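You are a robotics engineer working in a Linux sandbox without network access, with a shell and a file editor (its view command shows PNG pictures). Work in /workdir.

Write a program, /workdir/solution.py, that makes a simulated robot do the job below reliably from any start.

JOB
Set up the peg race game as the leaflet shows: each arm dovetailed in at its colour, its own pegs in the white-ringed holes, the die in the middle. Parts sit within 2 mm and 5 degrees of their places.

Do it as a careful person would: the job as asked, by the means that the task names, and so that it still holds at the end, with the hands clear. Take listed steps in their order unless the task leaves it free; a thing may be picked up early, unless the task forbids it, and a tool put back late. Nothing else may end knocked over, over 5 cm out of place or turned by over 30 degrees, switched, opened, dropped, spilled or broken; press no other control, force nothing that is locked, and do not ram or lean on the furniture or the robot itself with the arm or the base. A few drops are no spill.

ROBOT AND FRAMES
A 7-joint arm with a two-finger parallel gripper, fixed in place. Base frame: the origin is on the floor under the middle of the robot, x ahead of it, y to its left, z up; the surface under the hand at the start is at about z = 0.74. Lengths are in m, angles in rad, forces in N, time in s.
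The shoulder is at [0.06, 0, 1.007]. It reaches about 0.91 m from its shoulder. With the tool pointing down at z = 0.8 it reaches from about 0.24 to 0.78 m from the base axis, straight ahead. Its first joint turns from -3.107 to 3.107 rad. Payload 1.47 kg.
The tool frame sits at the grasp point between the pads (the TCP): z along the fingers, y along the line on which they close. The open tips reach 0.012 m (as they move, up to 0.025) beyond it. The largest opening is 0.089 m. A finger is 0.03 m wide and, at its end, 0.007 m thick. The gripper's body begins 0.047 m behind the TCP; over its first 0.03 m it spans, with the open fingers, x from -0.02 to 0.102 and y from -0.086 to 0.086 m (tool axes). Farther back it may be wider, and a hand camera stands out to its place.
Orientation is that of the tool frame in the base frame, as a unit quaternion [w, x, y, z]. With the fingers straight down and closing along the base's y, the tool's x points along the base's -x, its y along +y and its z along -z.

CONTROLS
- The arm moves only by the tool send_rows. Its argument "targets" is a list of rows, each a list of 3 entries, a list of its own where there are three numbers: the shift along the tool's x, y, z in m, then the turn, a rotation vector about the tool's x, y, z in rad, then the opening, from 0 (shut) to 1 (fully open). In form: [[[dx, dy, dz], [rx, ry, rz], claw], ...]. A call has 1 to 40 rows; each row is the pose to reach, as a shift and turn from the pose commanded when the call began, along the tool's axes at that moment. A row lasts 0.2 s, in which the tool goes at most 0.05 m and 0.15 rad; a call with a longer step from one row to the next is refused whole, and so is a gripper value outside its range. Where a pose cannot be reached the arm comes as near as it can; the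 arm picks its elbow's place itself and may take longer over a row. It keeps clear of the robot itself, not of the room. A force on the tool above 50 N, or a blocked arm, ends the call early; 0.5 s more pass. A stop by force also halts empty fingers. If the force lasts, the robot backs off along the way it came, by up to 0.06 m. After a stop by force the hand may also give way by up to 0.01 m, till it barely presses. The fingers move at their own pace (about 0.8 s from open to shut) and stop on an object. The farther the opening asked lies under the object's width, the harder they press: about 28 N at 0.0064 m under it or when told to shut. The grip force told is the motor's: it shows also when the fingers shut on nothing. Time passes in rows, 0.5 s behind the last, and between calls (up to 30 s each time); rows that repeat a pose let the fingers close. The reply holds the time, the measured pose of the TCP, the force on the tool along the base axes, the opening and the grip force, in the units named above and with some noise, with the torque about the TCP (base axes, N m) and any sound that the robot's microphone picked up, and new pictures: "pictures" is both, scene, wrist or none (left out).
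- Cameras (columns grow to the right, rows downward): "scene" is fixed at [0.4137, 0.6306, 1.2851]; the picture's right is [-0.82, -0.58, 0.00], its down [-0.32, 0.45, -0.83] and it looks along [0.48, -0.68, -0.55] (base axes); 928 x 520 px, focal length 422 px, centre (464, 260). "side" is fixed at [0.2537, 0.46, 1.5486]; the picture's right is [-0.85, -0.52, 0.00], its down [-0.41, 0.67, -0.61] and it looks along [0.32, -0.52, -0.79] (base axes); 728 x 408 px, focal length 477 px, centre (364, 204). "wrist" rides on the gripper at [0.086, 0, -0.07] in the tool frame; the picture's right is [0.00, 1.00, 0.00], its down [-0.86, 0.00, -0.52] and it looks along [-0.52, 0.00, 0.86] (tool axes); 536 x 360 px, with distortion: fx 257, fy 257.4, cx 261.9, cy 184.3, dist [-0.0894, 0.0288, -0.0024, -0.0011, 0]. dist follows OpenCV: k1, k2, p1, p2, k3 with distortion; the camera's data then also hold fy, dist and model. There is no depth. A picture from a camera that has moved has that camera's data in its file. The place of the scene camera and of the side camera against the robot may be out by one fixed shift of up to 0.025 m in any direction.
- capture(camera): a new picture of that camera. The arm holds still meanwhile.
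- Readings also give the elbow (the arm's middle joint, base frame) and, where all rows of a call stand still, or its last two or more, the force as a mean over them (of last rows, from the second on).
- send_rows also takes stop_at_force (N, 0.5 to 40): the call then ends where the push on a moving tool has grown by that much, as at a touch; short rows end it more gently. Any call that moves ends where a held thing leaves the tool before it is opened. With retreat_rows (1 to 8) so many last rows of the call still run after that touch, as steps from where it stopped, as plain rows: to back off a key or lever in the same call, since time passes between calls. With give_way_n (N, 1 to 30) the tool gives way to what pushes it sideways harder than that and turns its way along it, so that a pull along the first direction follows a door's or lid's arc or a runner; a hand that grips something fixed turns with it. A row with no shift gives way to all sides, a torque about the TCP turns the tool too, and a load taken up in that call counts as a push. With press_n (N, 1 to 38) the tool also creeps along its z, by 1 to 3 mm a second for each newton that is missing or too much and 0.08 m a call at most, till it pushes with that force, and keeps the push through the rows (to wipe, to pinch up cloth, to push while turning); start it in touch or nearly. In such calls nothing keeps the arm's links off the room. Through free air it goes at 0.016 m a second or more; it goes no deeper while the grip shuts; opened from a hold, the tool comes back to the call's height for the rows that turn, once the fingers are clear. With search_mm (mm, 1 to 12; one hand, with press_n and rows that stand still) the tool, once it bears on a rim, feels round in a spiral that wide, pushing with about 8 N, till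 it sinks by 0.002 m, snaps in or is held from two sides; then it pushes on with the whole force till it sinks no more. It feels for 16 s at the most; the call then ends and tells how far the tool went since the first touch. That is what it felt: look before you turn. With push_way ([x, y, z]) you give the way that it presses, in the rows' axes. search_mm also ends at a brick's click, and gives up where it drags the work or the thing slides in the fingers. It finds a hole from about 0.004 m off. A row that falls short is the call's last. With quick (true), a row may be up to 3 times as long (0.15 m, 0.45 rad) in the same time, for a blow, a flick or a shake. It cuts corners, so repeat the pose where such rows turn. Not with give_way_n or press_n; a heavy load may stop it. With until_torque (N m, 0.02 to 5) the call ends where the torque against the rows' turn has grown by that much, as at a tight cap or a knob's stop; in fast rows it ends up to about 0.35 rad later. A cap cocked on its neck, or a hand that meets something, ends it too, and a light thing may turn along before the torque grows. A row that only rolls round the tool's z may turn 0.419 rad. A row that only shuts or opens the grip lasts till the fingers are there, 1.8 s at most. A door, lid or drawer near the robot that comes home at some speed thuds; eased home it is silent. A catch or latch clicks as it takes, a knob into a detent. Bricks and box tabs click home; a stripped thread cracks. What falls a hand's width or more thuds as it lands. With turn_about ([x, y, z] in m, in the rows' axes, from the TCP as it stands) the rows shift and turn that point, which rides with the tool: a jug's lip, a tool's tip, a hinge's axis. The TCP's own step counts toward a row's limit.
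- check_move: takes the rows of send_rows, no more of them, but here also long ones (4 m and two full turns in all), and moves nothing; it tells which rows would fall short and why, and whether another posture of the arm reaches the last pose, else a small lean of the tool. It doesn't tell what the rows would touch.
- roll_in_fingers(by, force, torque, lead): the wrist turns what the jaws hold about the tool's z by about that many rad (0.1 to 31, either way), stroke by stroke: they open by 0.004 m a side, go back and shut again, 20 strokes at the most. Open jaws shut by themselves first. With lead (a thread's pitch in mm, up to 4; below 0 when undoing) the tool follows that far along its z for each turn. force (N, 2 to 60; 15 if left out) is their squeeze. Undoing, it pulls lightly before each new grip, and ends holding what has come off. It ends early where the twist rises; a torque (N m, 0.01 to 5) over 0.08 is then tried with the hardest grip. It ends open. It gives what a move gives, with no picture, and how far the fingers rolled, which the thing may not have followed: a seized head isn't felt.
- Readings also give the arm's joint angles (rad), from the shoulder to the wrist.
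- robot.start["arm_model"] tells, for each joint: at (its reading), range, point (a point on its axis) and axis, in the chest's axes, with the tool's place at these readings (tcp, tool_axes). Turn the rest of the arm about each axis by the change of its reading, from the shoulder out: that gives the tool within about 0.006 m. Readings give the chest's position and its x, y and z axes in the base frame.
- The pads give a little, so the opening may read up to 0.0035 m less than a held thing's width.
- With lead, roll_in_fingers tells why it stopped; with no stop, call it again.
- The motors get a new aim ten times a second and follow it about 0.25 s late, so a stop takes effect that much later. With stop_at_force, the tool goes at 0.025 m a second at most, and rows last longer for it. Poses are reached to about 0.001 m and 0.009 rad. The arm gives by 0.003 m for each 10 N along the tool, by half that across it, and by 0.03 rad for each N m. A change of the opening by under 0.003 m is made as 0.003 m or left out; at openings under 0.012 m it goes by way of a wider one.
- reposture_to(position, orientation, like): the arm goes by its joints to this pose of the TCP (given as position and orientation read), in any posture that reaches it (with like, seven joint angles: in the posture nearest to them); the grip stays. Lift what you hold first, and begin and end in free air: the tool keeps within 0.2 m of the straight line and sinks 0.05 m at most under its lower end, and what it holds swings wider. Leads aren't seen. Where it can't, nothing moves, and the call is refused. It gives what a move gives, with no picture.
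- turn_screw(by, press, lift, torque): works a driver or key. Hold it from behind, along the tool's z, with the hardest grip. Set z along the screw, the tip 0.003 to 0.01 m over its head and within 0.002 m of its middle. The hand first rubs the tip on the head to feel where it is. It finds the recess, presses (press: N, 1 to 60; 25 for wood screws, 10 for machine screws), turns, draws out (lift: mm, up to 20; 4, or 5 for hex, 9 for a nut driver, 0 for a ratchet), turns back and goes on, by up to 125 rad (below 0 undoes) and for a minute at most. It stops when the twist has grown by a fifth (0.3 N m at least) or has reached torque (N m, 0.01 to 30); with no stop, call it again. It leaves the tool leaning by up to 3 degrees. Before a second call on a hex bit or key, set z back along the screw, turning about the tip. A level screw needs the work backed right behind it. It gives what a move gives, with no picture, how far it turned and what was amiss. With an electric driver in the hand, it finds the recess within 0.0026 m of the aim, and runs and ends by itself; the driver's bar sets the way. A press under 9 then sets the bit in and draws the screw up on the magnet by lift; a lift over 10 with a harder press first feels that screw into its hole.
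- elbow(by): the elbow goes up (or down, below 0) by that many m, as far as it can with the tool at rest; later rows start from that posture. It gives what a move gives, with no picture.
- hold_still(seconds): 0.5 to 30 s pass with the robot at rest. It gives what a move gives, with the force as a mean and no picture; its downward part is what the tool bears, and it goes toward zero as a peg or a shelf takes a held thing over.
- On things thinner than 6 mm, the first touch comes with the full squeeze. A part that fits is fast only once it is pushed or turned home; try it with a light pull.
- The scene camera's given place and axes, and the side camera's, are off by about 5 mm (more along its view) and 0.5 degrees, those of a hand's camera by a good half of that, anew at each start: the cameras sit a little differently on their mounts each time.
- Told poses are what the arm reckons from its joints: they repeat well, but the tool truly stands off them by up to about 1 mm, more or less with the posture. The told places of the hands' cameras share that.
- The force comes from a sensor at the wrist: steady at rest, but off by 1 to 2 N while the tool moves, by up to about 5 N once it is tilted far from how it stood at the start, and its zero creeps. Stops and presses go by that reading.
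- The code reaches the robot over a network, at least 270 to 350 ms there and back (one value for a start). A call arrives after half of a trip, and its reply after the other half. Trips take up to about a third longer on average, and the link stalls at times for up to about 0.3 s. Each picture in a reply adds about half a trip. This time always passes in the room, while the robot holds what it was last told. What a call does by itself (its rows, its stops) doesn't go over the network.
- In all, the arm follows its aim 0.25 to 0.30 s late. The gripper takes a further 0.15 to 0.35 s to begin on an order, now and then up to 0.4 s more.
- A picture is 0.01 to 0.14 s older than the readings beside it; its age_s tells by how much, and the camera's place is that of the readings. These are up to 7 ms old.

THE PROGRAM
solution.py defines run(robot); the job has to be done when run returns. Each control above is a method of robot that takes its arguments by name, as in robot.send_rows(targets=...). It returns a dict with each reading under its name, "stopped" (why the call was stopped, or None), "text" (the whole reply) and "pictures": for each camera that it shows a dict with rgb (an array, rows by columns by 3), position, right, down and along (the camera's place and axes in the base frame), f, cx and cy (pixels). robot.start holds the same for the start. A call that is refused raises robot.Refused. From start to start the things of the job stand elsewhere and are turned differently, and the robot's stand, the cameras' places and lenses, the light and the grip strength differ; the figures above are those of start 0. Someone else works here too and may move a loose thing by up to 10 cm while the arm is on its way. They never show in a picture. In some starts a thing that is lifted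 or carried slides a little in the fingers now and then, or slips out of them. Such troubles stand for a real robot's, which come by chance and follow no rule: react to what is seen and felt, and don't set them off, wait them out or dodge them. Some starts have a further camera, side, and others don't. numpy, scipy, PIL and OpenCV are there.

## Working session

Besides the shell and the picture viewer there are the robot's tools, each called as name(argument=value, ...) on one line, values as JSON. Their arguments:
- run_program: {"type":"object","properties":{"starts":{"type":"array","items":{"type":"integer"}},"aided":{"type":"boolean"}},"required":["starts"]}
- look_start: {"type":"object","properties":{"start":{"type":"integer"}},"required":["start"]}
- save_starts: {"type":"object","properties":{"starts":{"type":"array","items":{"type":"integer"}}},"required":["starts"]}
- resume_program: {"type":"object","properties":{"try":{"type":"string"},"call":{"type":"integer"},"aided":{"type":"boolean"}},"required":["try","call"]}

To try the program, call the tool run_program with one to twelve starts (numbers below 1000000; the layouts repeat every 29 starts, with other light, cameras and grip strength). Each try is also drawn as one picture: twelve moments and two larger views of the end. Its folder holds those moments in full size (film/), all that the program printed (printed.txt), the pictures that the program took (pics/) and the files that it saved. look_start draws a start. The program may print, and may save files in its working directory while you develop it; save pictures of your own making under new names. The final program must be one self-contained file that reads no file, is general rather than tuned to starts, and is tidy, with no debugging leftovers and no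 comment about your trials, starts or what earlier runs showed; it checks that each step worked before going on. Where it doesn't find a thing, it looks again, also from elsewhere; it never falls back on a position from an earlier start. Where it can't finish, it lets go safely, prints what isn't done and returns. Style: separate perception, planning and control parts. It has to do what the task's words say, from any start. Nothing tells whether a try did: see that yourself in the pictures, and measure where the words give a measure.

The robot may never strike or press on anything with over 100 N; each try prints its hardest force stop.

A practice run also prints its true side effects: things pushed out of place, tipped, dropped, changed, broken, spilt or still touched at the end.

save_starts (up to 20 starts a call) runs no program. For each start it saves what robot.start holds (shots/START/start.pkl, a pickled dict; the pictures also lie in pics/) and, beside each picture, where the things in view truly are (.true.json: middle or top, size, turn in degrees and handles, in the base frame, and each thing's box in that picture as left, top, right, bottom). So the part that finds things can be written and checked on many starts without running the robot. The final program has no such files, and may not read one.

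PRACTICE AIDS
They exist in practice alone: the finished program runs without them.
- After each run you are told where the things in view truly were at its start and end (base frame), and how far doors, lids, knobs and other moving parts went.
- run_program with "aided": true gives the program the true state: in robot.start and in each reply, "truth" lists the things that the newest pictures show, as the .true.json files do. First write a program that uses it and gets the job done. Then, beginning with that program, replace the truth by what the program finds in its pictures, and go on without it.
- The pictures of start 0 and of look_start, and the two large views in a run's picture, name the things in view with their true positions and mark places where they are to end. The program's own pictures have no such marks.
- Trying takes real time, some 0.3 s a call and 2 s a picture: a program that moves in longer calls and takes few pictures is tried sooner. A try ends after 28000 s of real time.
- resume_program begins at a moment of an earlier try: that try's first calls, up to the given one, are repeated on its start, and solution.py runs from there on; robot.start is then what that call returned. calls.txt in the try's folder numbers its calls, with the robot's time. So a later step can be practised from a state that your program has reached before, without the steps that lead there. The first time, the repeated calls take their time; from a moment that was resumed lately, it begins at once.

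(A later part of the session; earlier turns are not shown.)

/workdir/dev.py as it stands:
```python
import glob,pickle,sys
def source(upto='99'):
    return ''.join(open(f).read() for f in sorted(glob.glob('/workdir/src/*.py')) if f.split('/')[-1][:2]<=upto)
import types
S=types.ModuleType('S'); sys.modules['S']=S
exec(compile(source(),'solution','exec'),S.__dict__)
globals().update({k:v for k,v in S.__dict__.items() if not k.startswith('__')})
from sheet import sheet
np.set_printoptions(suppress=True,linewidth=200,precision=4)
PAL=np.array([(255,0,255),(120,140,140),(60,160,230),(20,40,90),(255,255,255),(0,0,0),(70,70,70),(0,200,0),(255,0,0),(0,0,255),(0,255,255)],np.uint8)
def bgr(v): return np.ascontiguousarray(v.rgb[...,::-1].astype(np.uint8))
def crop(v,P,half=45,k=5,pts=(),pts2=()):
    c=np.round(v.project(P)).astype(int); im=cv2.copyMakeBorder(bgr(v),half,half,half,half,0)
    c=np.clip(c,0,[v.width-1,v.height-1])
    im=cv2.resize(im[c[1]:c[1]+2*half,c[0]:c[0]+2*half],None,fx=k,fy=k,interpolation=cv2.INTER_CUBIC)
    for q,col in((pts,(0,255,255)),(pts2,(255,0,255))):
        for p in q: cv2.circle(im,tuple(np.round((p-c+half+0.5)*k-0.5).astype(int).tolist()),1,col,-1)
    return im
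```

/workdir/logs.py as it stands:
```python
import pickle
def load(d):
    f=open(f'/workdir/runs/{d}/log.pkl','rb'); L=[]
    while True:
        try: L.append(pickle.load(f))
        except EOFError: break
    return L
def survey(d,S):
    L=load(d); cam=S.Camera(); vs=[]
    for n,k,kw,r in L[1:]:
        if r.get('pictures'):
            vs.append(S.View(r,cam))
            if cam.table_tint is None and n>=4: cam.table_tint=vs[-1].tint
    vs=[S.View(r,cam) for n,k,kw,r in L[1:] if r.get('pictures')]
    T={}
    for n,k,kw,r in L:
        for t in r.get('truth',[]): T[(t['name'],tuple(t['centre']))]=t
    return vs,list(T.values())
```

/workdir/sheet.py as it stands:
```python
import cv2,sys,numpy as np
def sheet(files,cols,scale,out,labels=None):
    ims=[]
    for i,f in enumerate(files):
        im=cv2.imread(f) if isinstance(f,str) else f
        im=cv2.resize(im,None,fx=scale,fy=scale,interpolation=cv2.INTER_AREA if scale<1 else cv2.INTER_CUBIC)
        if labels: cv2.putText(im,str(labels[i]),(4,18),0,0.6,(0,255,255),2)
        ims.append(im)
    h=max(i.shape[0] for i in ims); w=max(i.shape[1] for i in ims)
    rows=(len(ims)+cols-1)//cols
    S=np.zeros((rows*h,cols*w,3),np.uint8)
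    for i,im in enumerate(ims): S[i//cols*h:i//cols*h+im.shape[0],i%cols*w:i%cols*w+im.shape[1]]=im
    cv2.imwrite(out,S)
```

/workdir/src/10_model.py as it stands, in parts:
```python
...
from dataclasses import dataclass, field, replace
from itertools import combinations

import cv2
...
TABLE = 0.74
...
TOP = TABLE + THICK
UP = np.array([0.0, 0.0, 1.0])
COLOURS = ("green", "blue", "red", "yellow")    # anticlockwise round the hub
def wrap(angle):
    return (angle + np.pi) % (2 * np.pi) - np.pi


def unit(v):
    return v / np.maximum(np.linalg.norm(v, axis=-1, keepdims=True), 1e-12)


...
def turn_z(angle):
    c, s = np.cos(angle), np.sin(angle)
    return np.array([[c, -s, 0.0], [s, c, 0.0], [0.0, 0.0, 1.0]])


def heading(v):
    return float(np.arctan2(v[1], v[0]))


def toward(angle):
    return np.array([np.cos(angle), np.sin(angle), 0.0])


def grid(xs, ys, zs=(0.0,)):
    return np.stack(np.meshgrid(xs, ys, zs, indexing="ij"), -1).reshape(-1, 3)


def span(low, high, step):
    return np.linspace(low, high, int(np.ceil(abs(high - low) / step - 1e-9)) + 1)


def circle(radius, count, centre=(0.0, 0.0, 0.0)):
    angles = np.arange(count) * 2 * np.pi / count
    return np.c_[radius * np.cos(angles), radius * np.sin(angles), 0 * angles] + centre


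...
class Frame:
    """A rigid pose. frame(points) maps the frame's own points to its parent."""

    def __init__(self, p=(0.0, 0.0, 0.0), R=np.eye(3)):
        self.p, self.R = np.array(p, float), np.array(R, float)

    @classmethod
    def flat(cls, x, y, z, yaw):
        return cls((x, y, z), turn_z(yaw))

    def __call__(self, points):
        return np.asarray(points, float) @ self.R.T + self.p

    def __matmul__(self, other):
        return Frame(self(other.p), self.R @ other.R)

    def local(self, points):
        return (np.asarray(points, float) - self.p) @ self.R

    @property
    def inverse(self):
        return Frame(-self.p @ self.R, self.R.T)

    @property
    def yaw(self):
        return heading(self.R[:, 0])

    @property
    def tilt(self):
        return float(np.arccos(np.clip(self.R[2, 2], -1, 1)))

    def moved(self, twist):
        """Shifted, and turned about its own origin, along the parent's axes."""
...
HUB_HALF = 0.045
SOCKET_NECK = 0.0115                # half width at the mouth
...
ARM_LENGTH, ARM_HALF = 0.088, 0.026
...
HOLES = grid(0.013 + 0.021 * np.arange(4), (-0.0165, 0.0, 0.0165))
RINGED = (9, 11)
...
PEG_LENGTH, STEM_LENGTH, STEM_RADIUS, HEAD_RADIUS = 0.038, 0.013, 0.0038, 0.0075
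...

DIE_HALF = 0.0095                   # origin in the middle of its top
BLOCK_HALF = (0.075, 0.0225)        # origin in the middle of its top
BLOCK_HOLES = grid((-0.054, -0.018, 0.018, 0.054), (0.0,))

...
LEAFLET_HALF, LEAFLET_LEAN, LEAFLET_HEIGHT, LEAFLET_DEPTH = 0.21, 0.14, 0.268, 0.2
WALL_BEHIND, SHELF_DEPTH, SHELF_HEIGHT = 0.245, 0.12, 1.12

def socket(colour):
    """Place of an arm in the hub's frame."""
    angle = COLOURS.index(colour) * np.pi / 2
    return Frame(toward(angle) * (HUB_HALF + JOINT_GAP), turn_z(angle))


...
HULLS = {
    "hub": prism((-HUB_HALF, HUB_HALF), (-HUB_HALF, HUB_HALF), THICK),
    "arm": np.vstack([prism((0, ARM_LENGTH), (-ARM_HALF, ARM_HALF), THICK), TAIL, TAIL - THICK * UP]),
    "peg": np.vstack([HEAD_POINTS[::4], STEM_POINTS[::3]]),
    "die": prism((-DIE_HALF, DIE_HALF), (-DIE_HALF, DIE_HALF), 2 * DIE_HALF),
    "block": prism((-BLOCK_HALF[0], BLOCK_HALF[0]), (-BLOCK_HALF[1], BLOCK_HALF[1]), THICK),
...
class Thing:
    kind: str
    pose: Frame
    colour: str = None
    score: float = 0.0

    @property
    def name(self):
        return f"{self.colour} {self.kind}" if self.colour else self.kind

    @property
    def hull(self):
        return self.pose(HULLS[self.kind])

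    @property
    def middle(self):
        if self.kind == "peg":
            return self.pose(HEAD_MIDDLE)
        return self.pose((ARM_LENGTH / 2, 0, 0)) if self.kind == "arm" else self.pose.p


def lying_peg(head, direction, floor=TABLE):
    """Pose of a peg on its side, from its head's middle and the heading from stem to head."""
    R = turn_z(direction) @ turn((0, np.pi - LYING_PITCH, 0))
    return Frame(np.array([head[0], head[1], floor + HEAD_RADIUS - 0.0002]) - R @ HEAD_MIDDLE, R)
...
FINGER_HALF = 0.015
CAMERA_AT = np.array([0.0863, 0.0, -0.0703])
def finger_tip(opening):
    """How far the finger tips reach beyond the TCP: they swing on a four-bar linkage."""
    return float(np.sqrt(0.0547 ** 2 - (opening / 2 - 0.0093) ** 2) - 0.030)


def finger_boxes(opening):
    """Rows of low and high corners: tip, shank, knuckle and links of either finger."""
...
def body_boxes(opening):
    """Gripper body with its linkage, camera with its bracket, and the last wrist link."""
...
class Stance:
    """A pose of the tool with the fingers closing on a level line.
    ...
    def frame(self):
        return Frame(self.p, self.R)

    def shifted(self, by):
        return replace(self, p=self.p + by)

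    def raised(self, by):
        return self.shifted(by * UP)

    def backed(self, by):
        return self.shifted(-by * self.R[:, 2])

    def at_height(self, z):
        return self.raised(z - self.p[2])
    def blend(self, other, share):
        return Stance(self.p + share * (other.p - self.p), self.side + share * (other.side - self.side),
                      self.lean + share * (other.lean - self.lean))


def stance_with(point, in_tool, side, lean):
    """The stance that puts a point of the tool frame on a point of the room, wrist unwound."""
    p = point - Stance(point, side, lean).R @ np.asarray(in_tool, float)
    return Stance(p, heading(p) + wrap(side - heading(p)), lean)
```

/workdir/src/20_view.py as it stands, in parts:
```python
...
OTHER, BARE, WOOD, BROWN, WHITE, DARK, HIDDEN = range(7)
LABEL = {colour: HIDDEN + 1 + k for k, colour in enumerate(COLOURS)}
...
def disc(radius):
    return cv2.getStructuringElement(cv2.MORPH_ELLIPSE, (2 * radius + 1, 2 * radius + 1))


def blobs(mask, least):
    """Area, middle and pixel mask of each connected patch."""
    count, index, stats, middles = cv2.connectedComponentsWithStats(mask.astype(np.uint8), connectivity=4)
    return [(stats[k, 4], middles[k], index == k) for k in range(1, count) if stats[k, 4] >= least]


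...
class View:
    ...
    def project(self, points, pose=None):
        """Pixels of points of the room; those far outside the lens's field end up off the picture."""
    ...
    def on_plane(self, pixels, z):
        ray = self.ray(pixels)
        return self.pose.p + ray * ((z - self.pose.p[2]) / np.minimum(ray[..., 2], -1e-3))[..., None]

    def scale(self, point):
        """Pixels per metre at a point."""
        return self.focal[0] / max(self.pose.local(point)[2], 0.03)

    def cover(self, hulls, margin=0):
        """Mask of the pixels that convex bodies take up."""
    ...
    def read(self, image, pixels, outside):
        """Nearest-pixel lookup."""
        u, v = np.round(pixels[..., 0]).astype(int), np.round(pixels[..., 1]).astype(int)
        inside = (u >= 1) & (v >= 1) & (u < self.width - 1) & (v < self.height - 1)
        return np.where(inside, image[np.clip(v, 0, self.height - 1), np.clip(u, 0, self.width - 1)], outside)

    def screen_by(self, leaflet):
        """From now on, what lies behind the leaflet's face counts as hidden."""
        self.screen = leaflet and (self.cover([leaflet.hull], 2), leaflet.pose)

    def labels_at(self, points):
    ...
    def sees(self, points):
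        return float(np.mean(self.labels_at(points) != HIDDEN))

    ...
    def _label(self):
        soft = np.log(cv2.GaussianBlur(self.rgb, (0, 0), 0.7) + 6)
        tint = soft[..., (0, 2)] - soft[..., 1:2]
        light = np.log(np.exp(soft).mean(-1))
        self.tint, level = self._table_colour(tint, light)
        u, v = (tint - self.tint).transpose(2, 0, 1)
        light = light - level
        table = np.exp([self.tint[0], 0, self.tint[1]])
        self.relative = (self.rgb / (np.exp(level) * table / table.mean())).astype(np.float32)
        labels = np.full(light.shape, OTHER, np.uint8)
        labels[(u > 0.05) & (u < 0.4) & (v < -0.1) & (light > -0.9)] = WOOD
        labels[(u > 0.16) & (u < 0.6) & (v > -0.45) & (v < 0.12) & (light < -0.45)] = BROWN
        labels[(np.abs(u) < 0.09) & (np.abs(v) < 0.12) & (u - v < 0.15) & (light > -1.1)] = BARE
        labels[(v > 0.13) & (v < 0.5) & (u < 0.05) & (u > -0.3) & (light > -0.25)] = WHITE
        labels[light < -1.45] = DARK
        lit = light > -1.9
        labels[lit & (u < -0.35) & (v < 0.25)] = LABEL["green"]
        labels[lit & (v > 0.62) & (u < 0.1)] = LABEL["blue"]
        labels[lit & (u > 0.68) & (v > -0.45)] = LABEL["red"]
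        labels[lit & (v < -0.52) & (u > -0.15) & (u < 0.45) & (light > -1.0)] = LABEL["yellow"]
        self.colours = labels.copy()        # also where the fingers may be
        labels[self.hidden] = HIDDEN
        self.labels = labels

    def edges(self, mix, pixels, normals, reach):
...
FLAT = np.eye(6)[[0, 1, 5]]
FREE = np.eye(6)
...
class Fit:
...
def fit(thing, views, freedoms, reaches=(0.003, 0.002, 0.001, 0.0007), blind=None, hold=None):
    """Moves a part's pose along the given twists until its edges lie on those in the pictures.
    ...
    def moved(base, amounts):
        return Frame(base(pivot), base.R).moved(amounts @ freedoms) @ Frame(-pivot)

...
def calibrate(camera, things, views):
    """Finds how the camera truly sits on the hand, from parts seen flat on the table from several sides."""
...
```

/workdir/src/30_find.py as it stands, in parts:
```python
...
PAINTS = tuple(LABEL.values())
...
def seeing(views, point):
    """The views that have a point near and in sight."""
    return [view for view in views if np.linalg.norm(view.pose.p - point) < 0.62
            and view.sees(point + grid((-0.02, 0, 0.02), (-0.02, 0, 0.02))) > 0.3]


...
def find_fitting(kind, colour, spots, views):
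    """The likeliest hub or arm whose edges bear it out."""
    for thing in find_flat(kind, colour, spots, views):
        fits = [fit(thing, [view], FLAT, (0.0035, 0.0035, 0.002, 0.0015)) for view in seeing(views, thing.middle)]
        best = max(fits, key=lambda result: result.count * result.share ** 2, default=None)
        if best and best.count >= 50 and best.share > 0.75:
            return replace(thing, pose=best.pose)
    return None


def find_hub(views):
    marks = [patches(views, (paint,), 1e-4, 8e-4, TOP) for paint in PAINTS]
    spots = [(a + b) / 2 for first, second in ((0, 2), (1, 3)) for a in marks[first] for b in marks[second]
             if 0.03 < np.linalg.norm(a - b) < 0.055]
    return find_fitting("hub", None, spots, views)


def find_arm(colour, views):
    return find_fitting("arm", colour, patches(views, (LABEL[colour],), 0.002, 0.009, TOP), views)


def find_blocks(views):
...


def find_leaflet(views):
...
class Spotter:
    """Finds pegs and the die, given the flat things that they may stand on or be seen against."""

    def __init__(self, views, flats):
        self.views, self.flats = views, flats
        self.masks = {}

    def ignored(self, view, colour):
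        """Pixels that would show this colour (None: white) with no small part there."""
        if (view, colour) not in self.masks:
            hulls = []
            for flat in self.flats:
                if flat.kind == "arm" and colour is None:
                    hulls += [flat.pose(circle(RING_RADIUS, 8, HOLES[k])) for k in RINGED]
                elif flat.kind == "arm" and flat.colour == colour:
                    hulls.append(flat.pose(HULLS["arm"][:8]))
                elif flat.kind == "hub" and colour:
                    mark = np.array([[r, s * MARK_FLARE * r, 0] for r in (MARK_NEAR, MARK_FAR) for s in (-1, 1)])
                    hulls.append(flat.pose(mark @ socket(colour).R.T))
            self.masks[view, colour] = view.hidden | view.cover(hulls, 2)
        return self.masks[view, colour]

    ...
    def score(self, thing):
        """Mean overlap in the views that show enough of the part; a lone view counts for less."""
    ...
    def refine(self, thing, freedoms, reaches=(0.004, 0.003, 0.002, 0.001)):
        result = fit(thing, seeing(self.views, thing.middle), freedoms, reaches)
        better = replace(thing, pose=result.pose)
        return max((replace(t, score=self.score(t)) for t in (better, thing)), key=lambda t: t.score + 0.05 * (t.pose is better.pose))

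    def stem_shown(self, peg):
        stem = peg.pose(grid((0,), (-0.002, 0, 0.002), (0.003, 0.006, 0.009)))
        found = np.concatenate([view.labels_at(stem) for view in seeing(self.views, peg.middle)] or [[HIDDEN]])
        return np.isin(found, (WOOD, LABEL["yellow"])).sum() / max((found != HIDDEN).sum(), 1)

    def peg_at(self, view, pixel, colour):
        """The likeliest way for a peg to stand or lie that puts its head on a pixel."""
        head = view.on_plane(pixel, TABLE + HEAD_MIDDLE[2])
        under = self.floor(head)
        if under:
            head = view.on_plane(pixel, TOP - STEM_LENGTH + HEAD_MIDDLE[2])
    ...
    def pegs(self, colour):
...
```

View /workdir/v/a.png

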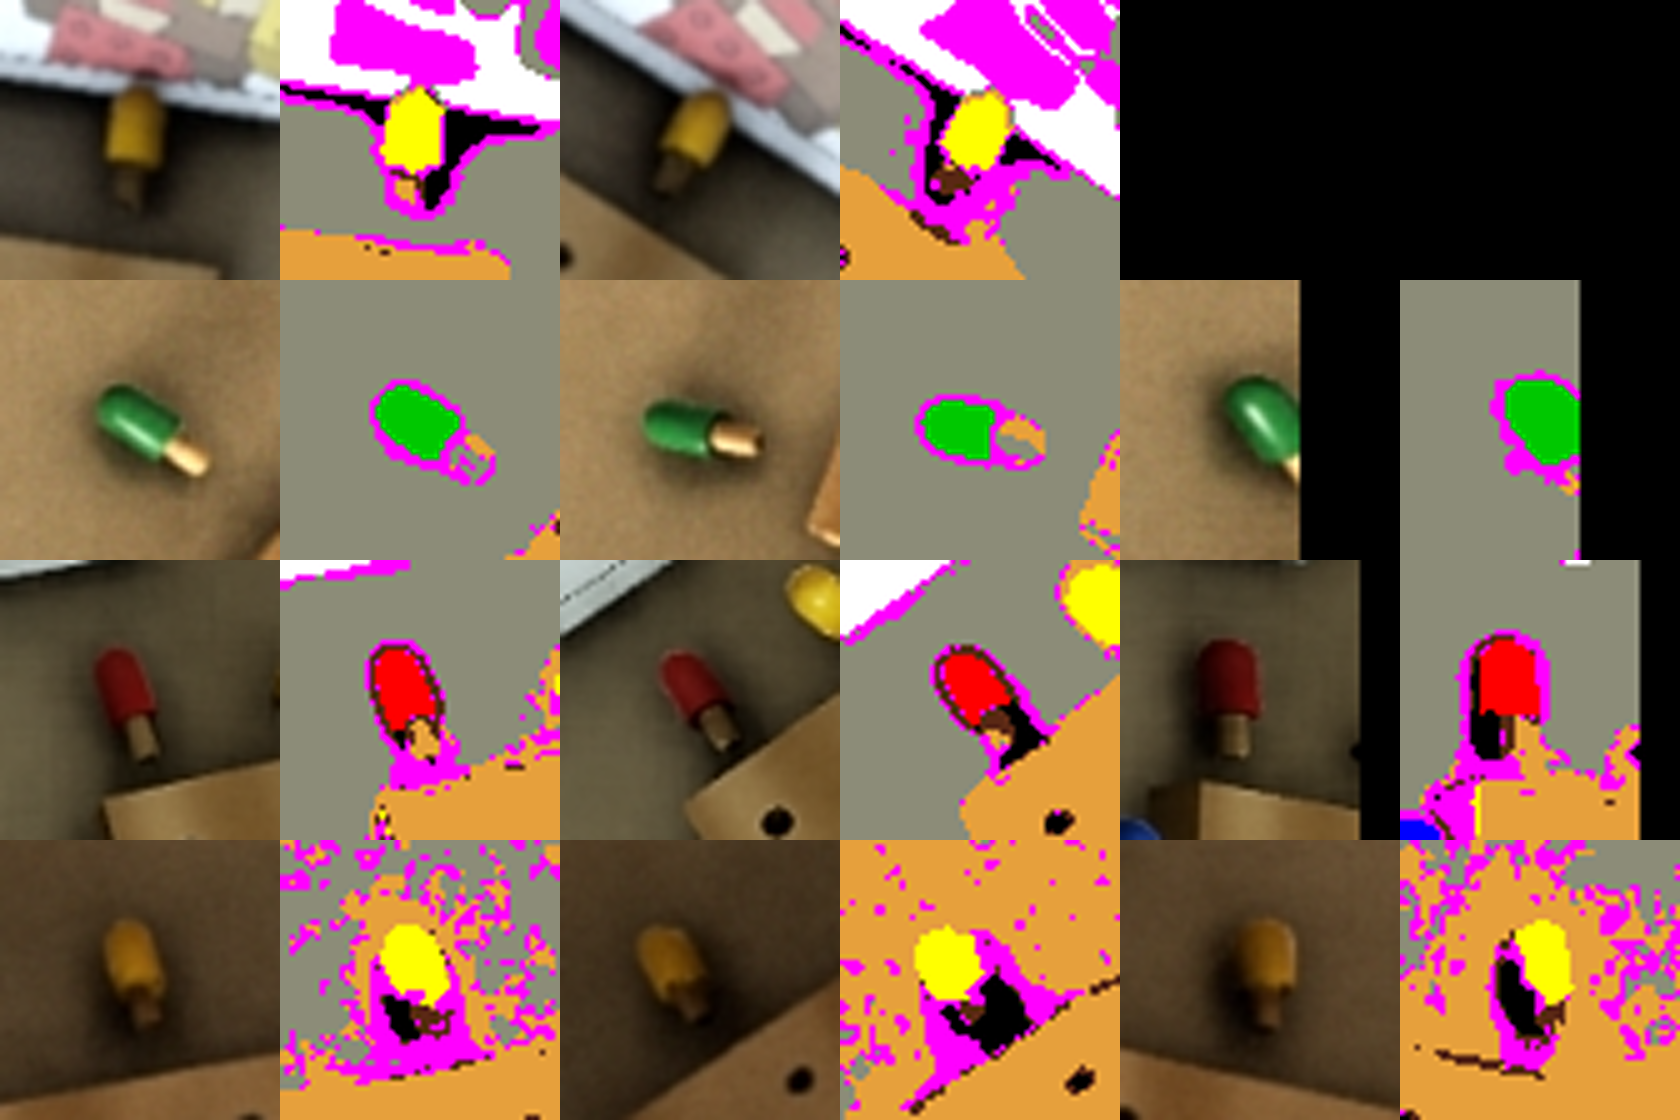

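```bash
cd /workdir && python3 - <<'E'
s=open('src/10_model.py').read()
s=s.replace('''    score: float = 0.0

    @property
    def name''','''    score: float = 0.0              # how well the pictures bear it out
    home: bool = False              # in its place in the game

    @property
    def name''')
s=s.replace('''        return self.pose((ARM_LENGTH / 2, 0, 0)) if self.kind == "arm" else self.pose.p
''','''        return self.pose((ARM_LENGTH / 2, 0, 0)) if self.kind == "arm" else self.pose.p

    @property
    def lying(self):
        return self.kind == "peg" and self.pose.tilt > 0.7
''')
s=s.replace('''DIE_HALF = 0.0095                   # origin in the middle of its top
''','''DIE_HALF = 0.0095                   # origin in the middle of its top
POCKET_DEPTH = 0.008
''')
s=s.replace('''    @property
    def R(self):
        return turn_z(self.side)''','''    @classmethod
    def near(cls, frame, side=None):
        """The stance nearest to a pose, wound like the given side, or else as little as may be."""
        side = heading(frame.p) if side is None else side
        return cls(frame.p, side + wrap(heading(frame.R[:, 1]) + np.pi / 2 - side),
                   float(np.arctan2(frame.R[2, 0], -frame.R[2, 2])))

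    @property
    def winding(self):
        return self.side - heading(self.p)

    @cached_property
    def R(self):
        return turn_z(self.side)''')
s=s.replace('''from itertools import combinations
''','''from functools import cached_property, lru_cache
''')
s=s.replace('''    def backed(self, by):
        return self.shifted(-by * self.R[:, 2])

''','')
s=s.replace('''def socket(colour):''','''def ringed_place(index):
    """Place of a peg in its arm's frame."""
    return Frame(HOLES[index] - STEM_LENGTH * UP)


def socket(colour):''')
open('src/10_model.py','w').write(s)

s=open('src/20_view.py').read()
s=s.replace('''    def screen_by(self, leaflet):''','''    def hide(self, hull):
        """Leaves out the pixels of something that is in the way."""
        self.hidden = self.hidden | self.cover([hull], 3)
        self.labels = np.where(self.hidden, HIDDEN, self.labels).astype(np.uint8)

    def screen_by(self, leaflet):''')
s=s.replace('''        self.colours = labels.copy()        # also where the fingers may be
        labels[self.hidden] = HIDDEN
        self.labels = labels
''','''        labels[self.hidden] = HIDDEN
        self.labels, self.light = labels, light
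''')
open('src/20_view.py','w').write(s)

s=open('src/30_find.py').read()
s=s.replace('''    def stem_shown(self, peg):
        stem = peg.pose(grid((0,), (-0.002, 0, 0.002), (0.003, 0.006, 0.009)))
        found = np.concatenate([view.labels_at(stem) for view in seeing(self.views, peg.middle)] or [[HIDDEN]])
        return np.isin(found, (WOOD, LABEL["yellow"])).sum() / max((found != HIDDEN).sum(), 1)
''','''    def stem_shown(self, peg):
        """A lying peg's stem is lighter than the shade on either side of it."""
        points = peg.pose(grid((0,), (-0.006, 0, 0.006), (0.003, 0.005, 0.007, 0.009))).reshape(3, -1, 3)
        ridges = []
        for view in self.views:
            if view.sees(points) == 1:
                left, middle, right = view.read(view.light, view.project(points), 0).mean(1)
                ridges.append(middle - (left + right + max(left, right)) / 3)
        return np.mean(ridges) if ridges else 0.0
''')
s=s.replace('''    def __init__(self, views, flats):
        self.views, self.flats = views, flats
''','''    def __init__(self, views, flats, known=()):
        self.views, self.flats, self.known = views, flats, known
''')
s=s.replace('''            hulls = []
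            for flat in self.flats:
                if flat.kind == "arm" and colour is None''','''            hulls = [thing.hull for thing in self.known]
            for flat in self.flats:
                if flat.kind == "arm" and colour is None''')
s=s.replace('''        better = replace(thing, pose=result.pose)
        return max((replace(t, score=self.score(t)) for t in (better, thing)), key=lambda t: t.score + 0.05 * (t.pose is better.pose))
''','''        fitted = replace(thing, pose=result.pose)
        fitted.score, thing.score = self.score(fitted), self.score(thing)
        return fitted if fitted.score > thing.score - 0.08 else thing
''')
s=s.replace('''            return replace(thing, pose=best.pose)
    return None
''','''            return replace(thing, pose=level(replace(thing, pose=best.pose), best.matches[0].view, views))
    return None


def level(thing, view, views):
    """Pose of a hub or arm in all the views: flat on the table unless it clearly rests on something."""
    near = seeing(views, thing.middle)
    flat = fit(thing, near, FLAT)
    if flat.share < 0.7 and len(near) > 1:
        ray = view.pose.p - thing.middle
        lifted = [replace(thing, pose=thing.pose.moved(np.r_[ray * rise / ray[2], 0, 0, 0]))
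                  for rise in (0.003, 0.007, 0.011, 0.015, 0.019)]
        free = max((fit(guess, near, FREE, (0.0035, 0.0035, 0.002, 0.001)) for guess in lifted),
                   key=lambda result: result.count)
        if free.count > 1.4 * flat.count and free.pose(HULLS[thing.kind])[:, 2].max() > TOP + 0.005:
            return free.pose
    return flat.pose if flat.share > 0.5 else thing.pose
''')
open('src/30_find.py','w').write(s)
E
cat > src/35_scene.py <<'E'


# =============================================================================
# Perception: the whole table
# =============================================================================

CELL = 0.0025
MAP_ORIGIN, MAP_SHAPE = np.array([-0.35, -1.05]), (560, 840)
CLUTTER_HEIGHT = 0.05               # taken for whatever is neither bare table nor a known thing


def cells(points):
    index = np.clip(np.round((points[..., :2] - MAP_ORIGIN) / CELL).astype(int), 0, np.array(MAP_SHAPE) - 1)
    return index[..., 0], index[..., 1]


@lru_cache
def map_points():
    xs, ys = (MAP_ORIGIN[k] + CELL * np.arange(MAP_SHAPE[k]) for k in (0, 1))
    return grid(xs, ys, (TABLE,)).reshape(*MAP_SHAPE, 3)


def footprint(hull, margin=0.0):
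    mask = np.zeros(MAP_SHAPE, np.uint8)
    corners = np.round((hull[:, 1::-1] - MAP_ORIGIN[::-1]) / CELL * 16).astype(np.int32)
    cv2.fillConvexPoly(mask, cv2.convexHull(corners), 1, shift=4)
    return (cv2.dilate(mask, disc(round(margin / CELL))) if margin else mask).astype(bool)


def distance_from(mask):
    return cv2.distanceTransform((~mask).astype(np.uint8), cv2.DIST_L2, 5) * CELL


def seen_bare(views):
    bare = np.zeros(MAP_SHAPE, bool)
    for view in views:
        (x0, x1), (y0, y1) = cells(view.pose.p + np.array([[-0.5] * 3, [0.5] * 3]))
        bare[x0:x1, y0:y1] |= np.isin(view.labels_at(map_points()[x0:x1, y0:y1]), (BARE, WOOD))
    return cv2.morphologyEx(bare.astype(np.uint8), cv2.MORPH_OPEN, disc(1)).astype(bool)


def peg_in_hole(arm, index, views):
    """The peg of an arm's colour that stands in one of its ringed holes, at the height at which it shows."""
    hole = arm.pose(circle(0.0015, 6, HOLES[index]))
    near = [view for view in views if np.linalg.norm(view.pose.p - hole[0]) < 0.5 and view.sees(hole) == 1]
    found = np.concatenate([view.labels_at(hole) for view in near] or [[HIDDEN]])
    ring = np.concatenate([view.labels_at(arm.pose(circle(0.0066, 16, HOLES[index]))) for view in near] or [[HIDDEN]])
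    if np.mean(found == LABEL[arm.colour]) + np.mean(ring == LABEL[arm.colour]) < 0.75:
        return None
    return Thing("peg", arm.pose @ ringed_place(index), arm.colour, 1.0, True)


class Scene:
    """The things on the table, and the table's bare and cluttered parts, from one round of pictures."""

    def __init__(self, views, leaflet=None):
        self.leaflet = find_leaflet(views) or leaflet
        for view in views:
            view.screen_by(self.leaflet)
        self.hub = find_hub(views)
        self.arms = {colour: arm for colour in COLOURS if (arm := find_arm(colour, views))}
        self.blocks = [block for block in find_blocks(views) if block.score > 0.75]
        self.pegs = [peg for arm in self.arms.values() for index in RINGED
                     if (peg := peg_in_hole(arm, index, views))]
        spotter = Spotter(views, self.flats, list(self.pegs))
        for colour in COLOURS:
            self.pegs += spotter.pegs(colour)[:2 - sum(peg.colour == colour for peg in self.pegs)]
        self.die = die_in_pocket(self.hub, views) or spotter.die()
        for arm in self.arms.values():
            arm.home = self.is_home(arm)
        self._map(views)

    def _map(self, views):
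        bare = seen_bare(views)
        within_reach = np.hypot(*map_points()[..., :2].transpose(2, 0, 1)) < 1.05
        _, _, largest = max(blobs(bare & within_reach, 1), key=lambda blob: blob[0], default=(0, 0, within_reach))
        self.table = footprint(map_points()[largest][::7])
        clutter = self.table & ~bare & (distance_from(~self.table) > 0.01)
        for thing in self.things + [self.leaflet] * bool(self.leaflet):
            clutter &= ~footprint(thing.hull, 0.015)
        self.clutter = cv2.morphologyEx(clutter.astype(np.uint8), cv2.MORPH_OPEN, disc(2)).astype(bool)
        self.fixed_heights = np.where(self.clutter, TABLE + CLUTTER_HEIGHT, TABLE).astype(np.float32)
        if self.leaflet:
            behind = self.leaflet.pose.local(map_points())[..., 0]
            face = TABLE + np.clip((behind + 0.004) / LEAFLET_LEAN, 0, 1) * LEAFLET_HEIGHT
            self.fixed_heights = np.where(footprint(self.leaflet.hull, 0.005), face, self.fixed_heights)
            self.fixed_heights = np.where(behind > WALL_BEHIND, 2.0, self.fixed_heights).astype(np.float32)

    @property
    def flats(self):
        return [self.hub] * bool(self.hub) + list(self.arms.values()) + self.blocks

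    @property
    def things(self):
        return self.flats + self.pegs + [self.die] * bool(self.die)

    def heights(self, without=()):
        """Map of how high things stand."""
        heights = self.fixed_heights.copy()
        for thing in self.things:
            if thing not in without:
                hull = thing.hull
                for part in ((hull[:8], hull[8:]) if thing.kind == "arm" else (hull,)):
                    mask = footprint(part)
                    heights[mask] = np.maximum(heights[mask], part[:, 2].max())
        return heights

    def receiver(self, thing):
        """The part that a thing goes into."""
        return self.arms.get(thing.colour) if thing.kind == "peg" else self.hub

    def places(self, thing):
        """The poses in the game that are open to a thing."""
        receiver = self.receiver(thing)
        if receiver is None:
            return []
        if thing.kind == "arm":
            return [receiver.pose @ socket(thing.colour)]
        if thing.kind == "die":
            return [receiver.pose @ Frame.flat(0, 0, 2 * DIE_HALF - POCKET_DEPTH, k * np.pi / 2) for k in range(4)]
        holes = [receiver.pose @ ringed_place(index) for index in RINGED]
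        return [hole for hole in holes
                if all(peg is thing or np.linalg.norm((peg.pose.p - hole.p)[:2]) > 0.006 for peg in self.pegs)]

    def is_home(self, arm):
        return any(off < 0.0025 and turned < 0.06 for off, turned in map(arm.pose.gap, self.places(arm)))

    def update(self, thing, pose):
        """Takes a new pose for a thing; what is joined to it goes along."""
        joined = [other for other in self.things if other.home or other is self.hub]
        change = pose @ thing.pose.inverse
        for other in (joined if thing in joined else [thing]):
            other.pose = change @ other.pose

    def missing(self):
        names = ["hub"] * (self.hub is None) + [f"{c} arm" for c in COLOURS if c not in self.arms]
        names += [f"{c} peg" for c in COLOURS for _ in range(2 - sum(peg.colour == c for peg in self.pegs))]
        return names + ["die"] * (self.die is None)

    def loose(self, kind):
        return [thing for thing in self.things if thing.kind == kind and not thing.home]

    def undone(self):
        return ([f"{name} not found" for name in self.missing()]
                + [f"{thing.name} not in its place" for kind in ("arm", "peg", "die") for thing in self.loose(kind)])

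    def strangers(self, view, about):
        """Tells whether a picture shows something near a point that the scene does not account for."""
        heights = cv2.dilate(self.heights(), disc(3))
        rows, columns = np.nonzero(np.isin(view.labels, PAINTS + (WHITE,))[::3, ::3])
        if not len(rows):
            return False
        pixels = 3.0 * np.c_[columns, rows]
        ground = view.on_plane(pixels, TABLE)
        odd = (np.linalg.norm(ground - about, axis=1) < 0.12) & (distance_from(~self.table)[cells(ground)] > 0.015)
        for z in span(TABLE + 0.002, TABLE + 0.05, 0.008):
            odd &= heights[cells(view.pose.p + (ground - view.pose.p) * (view.pose.p[2] - z) / (view.pose.p[2] - TABLE))] < z
        return 9 * odd.sum() / view.scale(about) ** 2 > 1.2e-4


def die_in_pocket(hub, views):
    if hub is None:
        return None
    die = Thing("die", hub.pose @ Frame((0, 0, 2 * DIE_HALF - POCKET_DEPTH)), home=True)
    die.score = Spotter(views, [hub]).score(die)
    return die if die.score > 0.6 else None
E
cat > src/40_plan.py <<'E'


# =============================================================================
# Planning
# =============================================================================

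SHOULDER = np.array([0.06, 0.0, 1.007])
CRUISE = TABLE + 0.058              # for the lowest point of the hand and of what it carries
MOST_WINDING = 2.65
WIDTH = {"hub": HUB_HALF - SOCKET_NECK, "arm": 2 * ARM_HALF, "peg": 0.0146, "die": 2 * DIE_HALF}


def strain(stance):
    """How awkward a stance is for the arm: 0 when at ease, infinite when out of reach."""
    along = stance.R[:, 2]
    flange = stance.p - 0.247 * along
    forearm = unit(toward(heading(flange - SHOULDER)) + 0.2 * UP)
    reach = np.linalg.norm(flange - 0.076 * unit(forearm - along * (forearm @ along)) - SHOULDER)
    outward = stance.lean * np.cos(stance.winding)
    if not 0.14 < reach < 0.648 or abs(stance.winding) > MOST_WINDING or outward > 0.35 + 0.75 * reach / 0.65:
        return np.inf
    return (max(0.0, reach - 0.57) * 25 + max(0.0, 0.27 - reach) * 15 + 0.1 * abs(stance.winding)
            + max(0.0, abs(stance.winding) - 2.0) * 1.5 + max(0.0, outward - reach) * 2)


def surface(boxes, step):
    parts = []
    for low, high in boxes:
        points = grid(*(span(a, b, step) for a, b in zip(low, high)))
        parts.append(points[(np.isclose(points, low) | np.isclose(points, high)).any(1)])
    return np.vstack(parts)


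@lru_cache
def hand_points(opening):
    return surface(finger_boxes(opening), 0.006), surface(body_boxes(opening), 0.014)


class Room:
    """Tells whether the hand fits in among the things."""

    def __init__(self, scene, without=()):
        heights = scene.heights(without)
        self.heights = heights
        self.snug, self.roomy = cv2.dilate(heights, disc(1)), cv2.dilate(heights, disc(3))

    def fits(self, stance, opening, roomy=False):
        fingers, body = (stance.frame(points) for points in hand_points(round(opening, 3)))
        return bool((fingers[:, 2] > (self.roomy if roomy else self.snug)[cells(fingers)] + 0.001).all()
                    and (body[:, 2] > self.roomy[cells(body)] + (0.012 if roomy else 0.005)).all())

    def bears(self, hull):
        """Tells whether there is nothing under a part's outline but what it is to rest on."""
        return bool(self.heights[footprint(hull)].max() < hull[:, 2].min() + 0.002)


def lowest(stance, opening, carried=()):
    points = np.vstack([*hand_points(round(opening, 3)), *carried])
    return stance.p[2] + (points @ stance.R[2]).min()


def cruising(stance, opening, carried=()):
    return stance.raised(max(0.0, CRUISE - lowest(stance, opening, carried)))


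def arc(start, goal):
    """Stances on a way round the robot's base."""
    (r0, r1), (a0, a1) = zip(*[(np.hypot(*s.p[:2]), heading(s.p)) for s in (start, goal)])
    count = max(abs(a1 - a0) / 0.3, abs(goal.lean - start.lean) / 0.4, 1)
    stances = []
    for share in span(0, 1, 1 / count)[1:]:
        s = start.blend(goal, share)
        stances.append(replace(s, p=toward(a0 + share * (a1 - a0)) * (r0 + share * (r1 - r0)) + s.p[2] * UP))
    return stances


def route(room, start, goal, opening, carried=()):
    """Up, across and down to the goal, drawing in where the leaflet is in the way. None if there is no way."""
    def drawn_in(stance):
        return stance.shifted(-toward(heading(stance.p)) * max(0.0, np.hypot(*stance.p[:2]) - 0.58))

    first, last = cruising(start, opening, carried), cruising(goal, opening, carried)
    for stops in ((last,), (drawn_in(last), last), (drawn_in(first), last), (drawn_in(first), drawn_in(last), last)):
        way = [first]
        for stop in stops:
            way += [cruising(stance, opening, carried) for stance in arc(way[-1], stop)]
        between = (a.blend(b, share) for a, b in zip(way, way[1:])
                   for share in span(0, 1, 0.025 / (0.025 + np.linalg.norm(b.p - a.p) + 0.1 * abs(b.side - a.side))))
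        if all(room.fits(stance, opening) for stance in between):
            return way + [goal]
    return None


def facing(point, side, lean, carried=()):
    """A stance that shows a point in the clear half of the picture, from as near as is safe."""
    for distance in span(0.14, 0.3, 0.01):
        stance = stance_with(point, CAMERA_AT + distance * np.array([-0.2, 0.0, 0.98]), side, lean)
        if lowest(stance, 0.03, carried) >= CRUISE - 0.008:
            break
    return stance


def pad_section(width, lean, rise):
    """The two ends, in the tool frame, of the level line across a pad at a height over its lowest corner."""
    pad = grid(span(-FINGER_HALF, FINGER_HALF, 0.0005), (0,), finger_tip(width) - span(0, 0.035, 0.0005))
    ahead, _, height = (pad @ Stance(UP, 0.0, lean).R.T).T
    on_line = np.abs(height - height.min() - rise) < 0.00026
    return pad[on_line][[ahead[on_line].argmin(), ahead[on_line].argmax()]]


@dataclass(eq=False)
class Grasp:
    """A way to hold a thing: the tool's pose in the thing's own frame, and how far the fingers open."""
    tool: Frame
    opening: float
    cost: float

    def stance(self, pose, side=None):
        return Stance.near(pose @ self.tool, side)


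def grasps(thing):
    """All ways of holding a thing, with what speaks against each."""
    width, pose = WIDTH[thing.kind], thing.pose
    ways = []                       # point of the thing, point of the tool, side, lean, cost

    def across(lean, rise):
        return pad_section(width, lean, rise).mean(0)

    if thing.kind == "hub":
        for colour in COLOURS:
            for sign in (1, -1):
                point = socket(colour)((0.001, sign * (HUB_HALF + SOCKET_NECK) / 2, -0.007))
                ways += [(point, across(0.0, 0.007), (pose @ socket(colour)).yaw + flip, 0.0, 0.0) for flip in (0, np.pi)]
    elif thing.kind == "arm":
        for lean in (0.0, 0.25, -0.25, 0.5):
            pad = across(lean, 0.008)
            ways += [((x, 0, -0.007), pad, pose.yaw + flip, lean, 3 * abs(lean) + 25 * abs(x - 0.03))
                     for x in (0.03, 0.02, 0.045, 0.06, 0.072) for flip in (0, np.pi)]
    elif thing.kind == "die":
        for lean in (0.0, 0.3, 0.55, 0.75):
            rise = 2 * DIE_HALF - POCKET_DEPTH - 0.002 - 0.003
            ways += [((0, 0, -0.003), across(lean, rise), pose.yaw + k * np.pi / 2, lean, abs(lean)) for k in range(4)]
    elif not thing.lying:
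        for lean in (0.55, 0.3, 0.75, 0.95, 0.0):
            pad = across(lean, 0.013)
            ways += [((0, 0, 0.029), pad, heading(pose.p) + winding, lean, 1.5 * abs(lean - 0.5))
                     for winding in span(-2.4, 2.4, 0.3)]
    else:
        direction = heading(pose.R[:, 2])
        for lean in (-0.5, -0.42, -0.34, 0.0, 0.3, 0.55, 0.8, 1.08, 1.2):
            ends = pad_section(width, lean, 0.0055)
            ways += [((0, 0, 0.023), ends[k], direction + k * np.pi, lean, 0.5 * (lean > 1)) for k in (0, 1)]
            ways += [((0, 0, 0.022), ends.mean(0), direction + k * np.pi + skew, lean, 3 + abs(skew))
                     for k in (0, 1) for skew in (0.5, -0.5) if 0 <= lean < 1]
    found = []
    for point, pad, side, lean, cost in ways:
        tool = pose.inverse @ stance_with(pose(point), pad, side, lean).frame
        skewed = thing.lying and abs(tool.R[2, 1]) > 0.2
        found += [Grasp(tool, width + room + 0.016 * skewed, cost + extra) for room, extra in ((0.013, 0), (0.007, 1))]
    return found


@dataclass(eq=False)
class Move:
    """One thing taken from where it is to a goal."""
    thing: Thing
    grasp: Grasp
    goal: Frame
    fitted: bool                    # into the game, or else onto the bare table


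def insertion_stop(stance, kind):
    """A stance raised, if need be, till the fingers clear the top of the game."""
    if kind == "arm":
        return stance
    fingers = stance.frame(hand_points(round(WIDTH[kind], 3))[0])
    return stance.raised(max(0.0, TOP + 0.0015 - fingers[:, 2].min()))


def spins(thing, poses):
    """A peg may stand at any turn about its own axis."""
    if thing.kind != "peg":
        return poses
    return [pose @ Frame(R=turn_z(angle)) for pose in poses for angle in np.arange(18) * np.pi / 9]


def moves(scene, thing, goals, fitted):
    """The moves that are within reach and free of knocks, the best first."""
    room = Room(scene, without=[thing])
    release = WIDTH[thing.kind] + 0.007

    def burden(stance, opening):
        cost = strain(stance)
        if cost < np.inf and not room.fits(stance, opening, roomy=True):
            cost += 1.2 if room.fits(stance, opening) else np.inf
        return cost

    takes = [(grasp.cost + burden(grasp.stance(thing.pose), grasp.opening), grasp) for grasp in grasps(thing)]
    options = []
    for cost, grasp in sorted((take for take in takes if take[0] < np.inf), key=lambda take: take[0])[:40]:
        puts = []
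        for goal in goals:
            stance = grasp.stance(goal)
            if -0.6 < stance.lean < 1.3 and (abs((goal @ grasp.tool).R[2, 1]) < 0.1 or not fitted):
                stance = insertion_stop(stance, thing.kind) if fitted else stance
                puts.append((cost + burden(stance, release), Move(thing, grasp, goal, fitted)))
        options += sorted(puts, key=lambda put: put[0])[:2]
    return [move for cost, move in sorted(options, key=lambda option: option[0]) if cost < np.inf]


def arm_area(colour):
    """Points under an arm in its place, and under the fingers that put it there, in the hub's frame."""
    body = grid(span(0.004, ARM_LENGTH, 0.012), span(-ARM_HALF, ARM_HALF, 0.013))
    fingers = grid((0.014, 0.03, 0.046), (-0.041, 0.041))
    return socket(colour)(body), socket(colour)(fingers)


def site_ratings(scene, places, yaws):
    """How well the game could be built with the hub at each place and yaw: below 0 where it can't."""
    game = [thing for thing in scene.things if thing.home or thing is scene.hub]
    free = distance_from(scene.heights(without=game) > TABLE + 0.001)
    inside = distance_from(~scene.table)
    hub = grid(span(-HUB_HALF, HUB_HALF, 0.015), span(-HUB_HALF, HUB_HALF, 0.015))
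    bodies, fingers = (np.vstack(parts) for parts in zip(*map(arm_area, COLOURS)))
    c, s = np.cos(yaws)[:, None], np.sin(yaws)[:, None]

    def placed(points):
        x, y = points[:, 0], points[:, 1]
        return places[:, None, :2] + np.stack([c * x - s * y, s * x + c * y], -1)

    solid = placed(np.vstack([hub, bodies]))
    clearance = np.minimum(free[cells(solid)].min(1), free[cells(placed(fingers))].min(1) + 0.004)
    edge = inside[cells(solid)].min(1)
    radius = np.linalg.norm(solid - SHOULDER[:2], axis=-1)
    possible = (clearance > 0.01) & (edge > 0.012) & (radius.min(1) > 0.19) & (radius.max(1) < 0.68)
    rating = (np.minimum(clearance, 0.06) + 0.7 * np.minimum(edge, 0.06) + 0.6 * np.minimum(radius.min(1), 0.28)
              - 0.3 * np.maximum(radius.max(1), 0.52) - 0.02 * np.abs(np.arctan2(places[:, 1], places[:, 0]) - scene.bearing))
    return np.where(possible, 1 + rating, -1)


def best_site(scene):
    polar = grid(span(0.3, 0.66, 0.012), scene.bearing + span(-1.1, 1.1, 0.03), np.arange(9) * np.pi / 18)
    places = np.c_[polar[:, 0] * np.cos(polar[:, 1]), polar[:, 0] * np.sin(polar[:, 1]), 0 * polar[:, 0] + TOP]
    ratings = site_ratings(scene, places, polar[:, 2])
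    best = ratings.argmax()
    return Frame.flat(*places[best], polar[best, 2]) if ratings[best] > 0 else None
E
python3 - <<'E'
s=open('/workdir/src/35_scene.py').read()
s=s.replace('''    def heights(self, without=()):''','''    @property
    def bearing(self):
        """Heading of the middle of the job."""
        return heading(sum((thing.middle for thing in self.things), np.zeros(3)))

    def heights(self, without=()):''')
open('/workdir/src/35_scene.py','w').write(s)
E
cat > t_scene.py <<'E'
from dev import *
from logs import *
import time,sys
def draw(sc,site=None):
    H=sc.heights(); im=np.zeros(MAP_SHAPE+(3,),np.uint8); im[sc.table]=(90,110,110); im[H>TABLE+0.001]=(200,200,200); im[sc.clutter]=(255,0,255); im[H>1.5]=(60,30,30)
    for t in sc.things:
        im[footprint(t.hull)]=PAL[LABEL[t.colour]] if t.colour else {'hub':PAL[BROWN],'block':PAL[WOOD],'die':(255,255,255)}[t.kind]
    for t in sc.pegs: im[footprint(t.hull)]=PAL[LABEL[t.colour]]
    if site is not None:
        for c in COLOURS:
            for a in arm_area(c): im[cells(site(a))]=(255,255,0)
    im[cells(circle(0.02,30))]=255
    return np.ascontiguousarray(im[::-1,::-1][:460,70:770])
if __name__=='__main__':
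  ims=[]
  for d in sys.argv[1:]:
    vs,T=survey(d,S); t0=time.time()
    sc=Scene(vs); calibrate(vs[0].camera,[sc.hub]+list(sc.arms.values()),vs); t1=time.time(); sc=Scene(vs); t2=time.time()
    site=best_site(sc); t3=time.time()
    print(d,sc.missing(),site and site.p,'stay',site_ratings(sc,sc.hub.pose.p[None],np.array([sc.hub.pose.yaw])),[(p.colour,round(np.degrees(heading(p.pose.R[:,2])))) for p in sc.pegs if p.lying],np.diff([t0,t1,t2,t3]).round(1))
    ims.append(draw(sc,site))
  sheet(ims,2,1,'v/a.png',sys.argv[1:])
E
python3 t_scene.py 010_start31 011_start34 011_start37 011_start38 011_start41 011_start48
```

```text
010_start31 [] [ 0.452  -0.0603  0.758 ] stay [-1.] [] [7.  2.4 0.5]
011_start34 [] [ 0.3937 -0.2054  0.758 ] stay [-1.] [('yellow', -44)] [3.2 2.4 0.5]
011_start37 [] [ 0.4056 -0.0446  0.758 ] stay [-1.] [('green', 92)] [5.  4.3 0.5]
011_start38 [] [0.4989 0.0718 0.758 ] stay [-1.] [] [3.5 2.1 0.5]
011_start41 [] [0.3422 0.3192 0.758 ] stay [-1.] [('red', 2)] [6.7 2.6 0.4]
011_start48 [] [ 0.2942 -0.3484  0.758 ] stay [-1.] [('yellow', -45)] [4.  2.  0.5]
```

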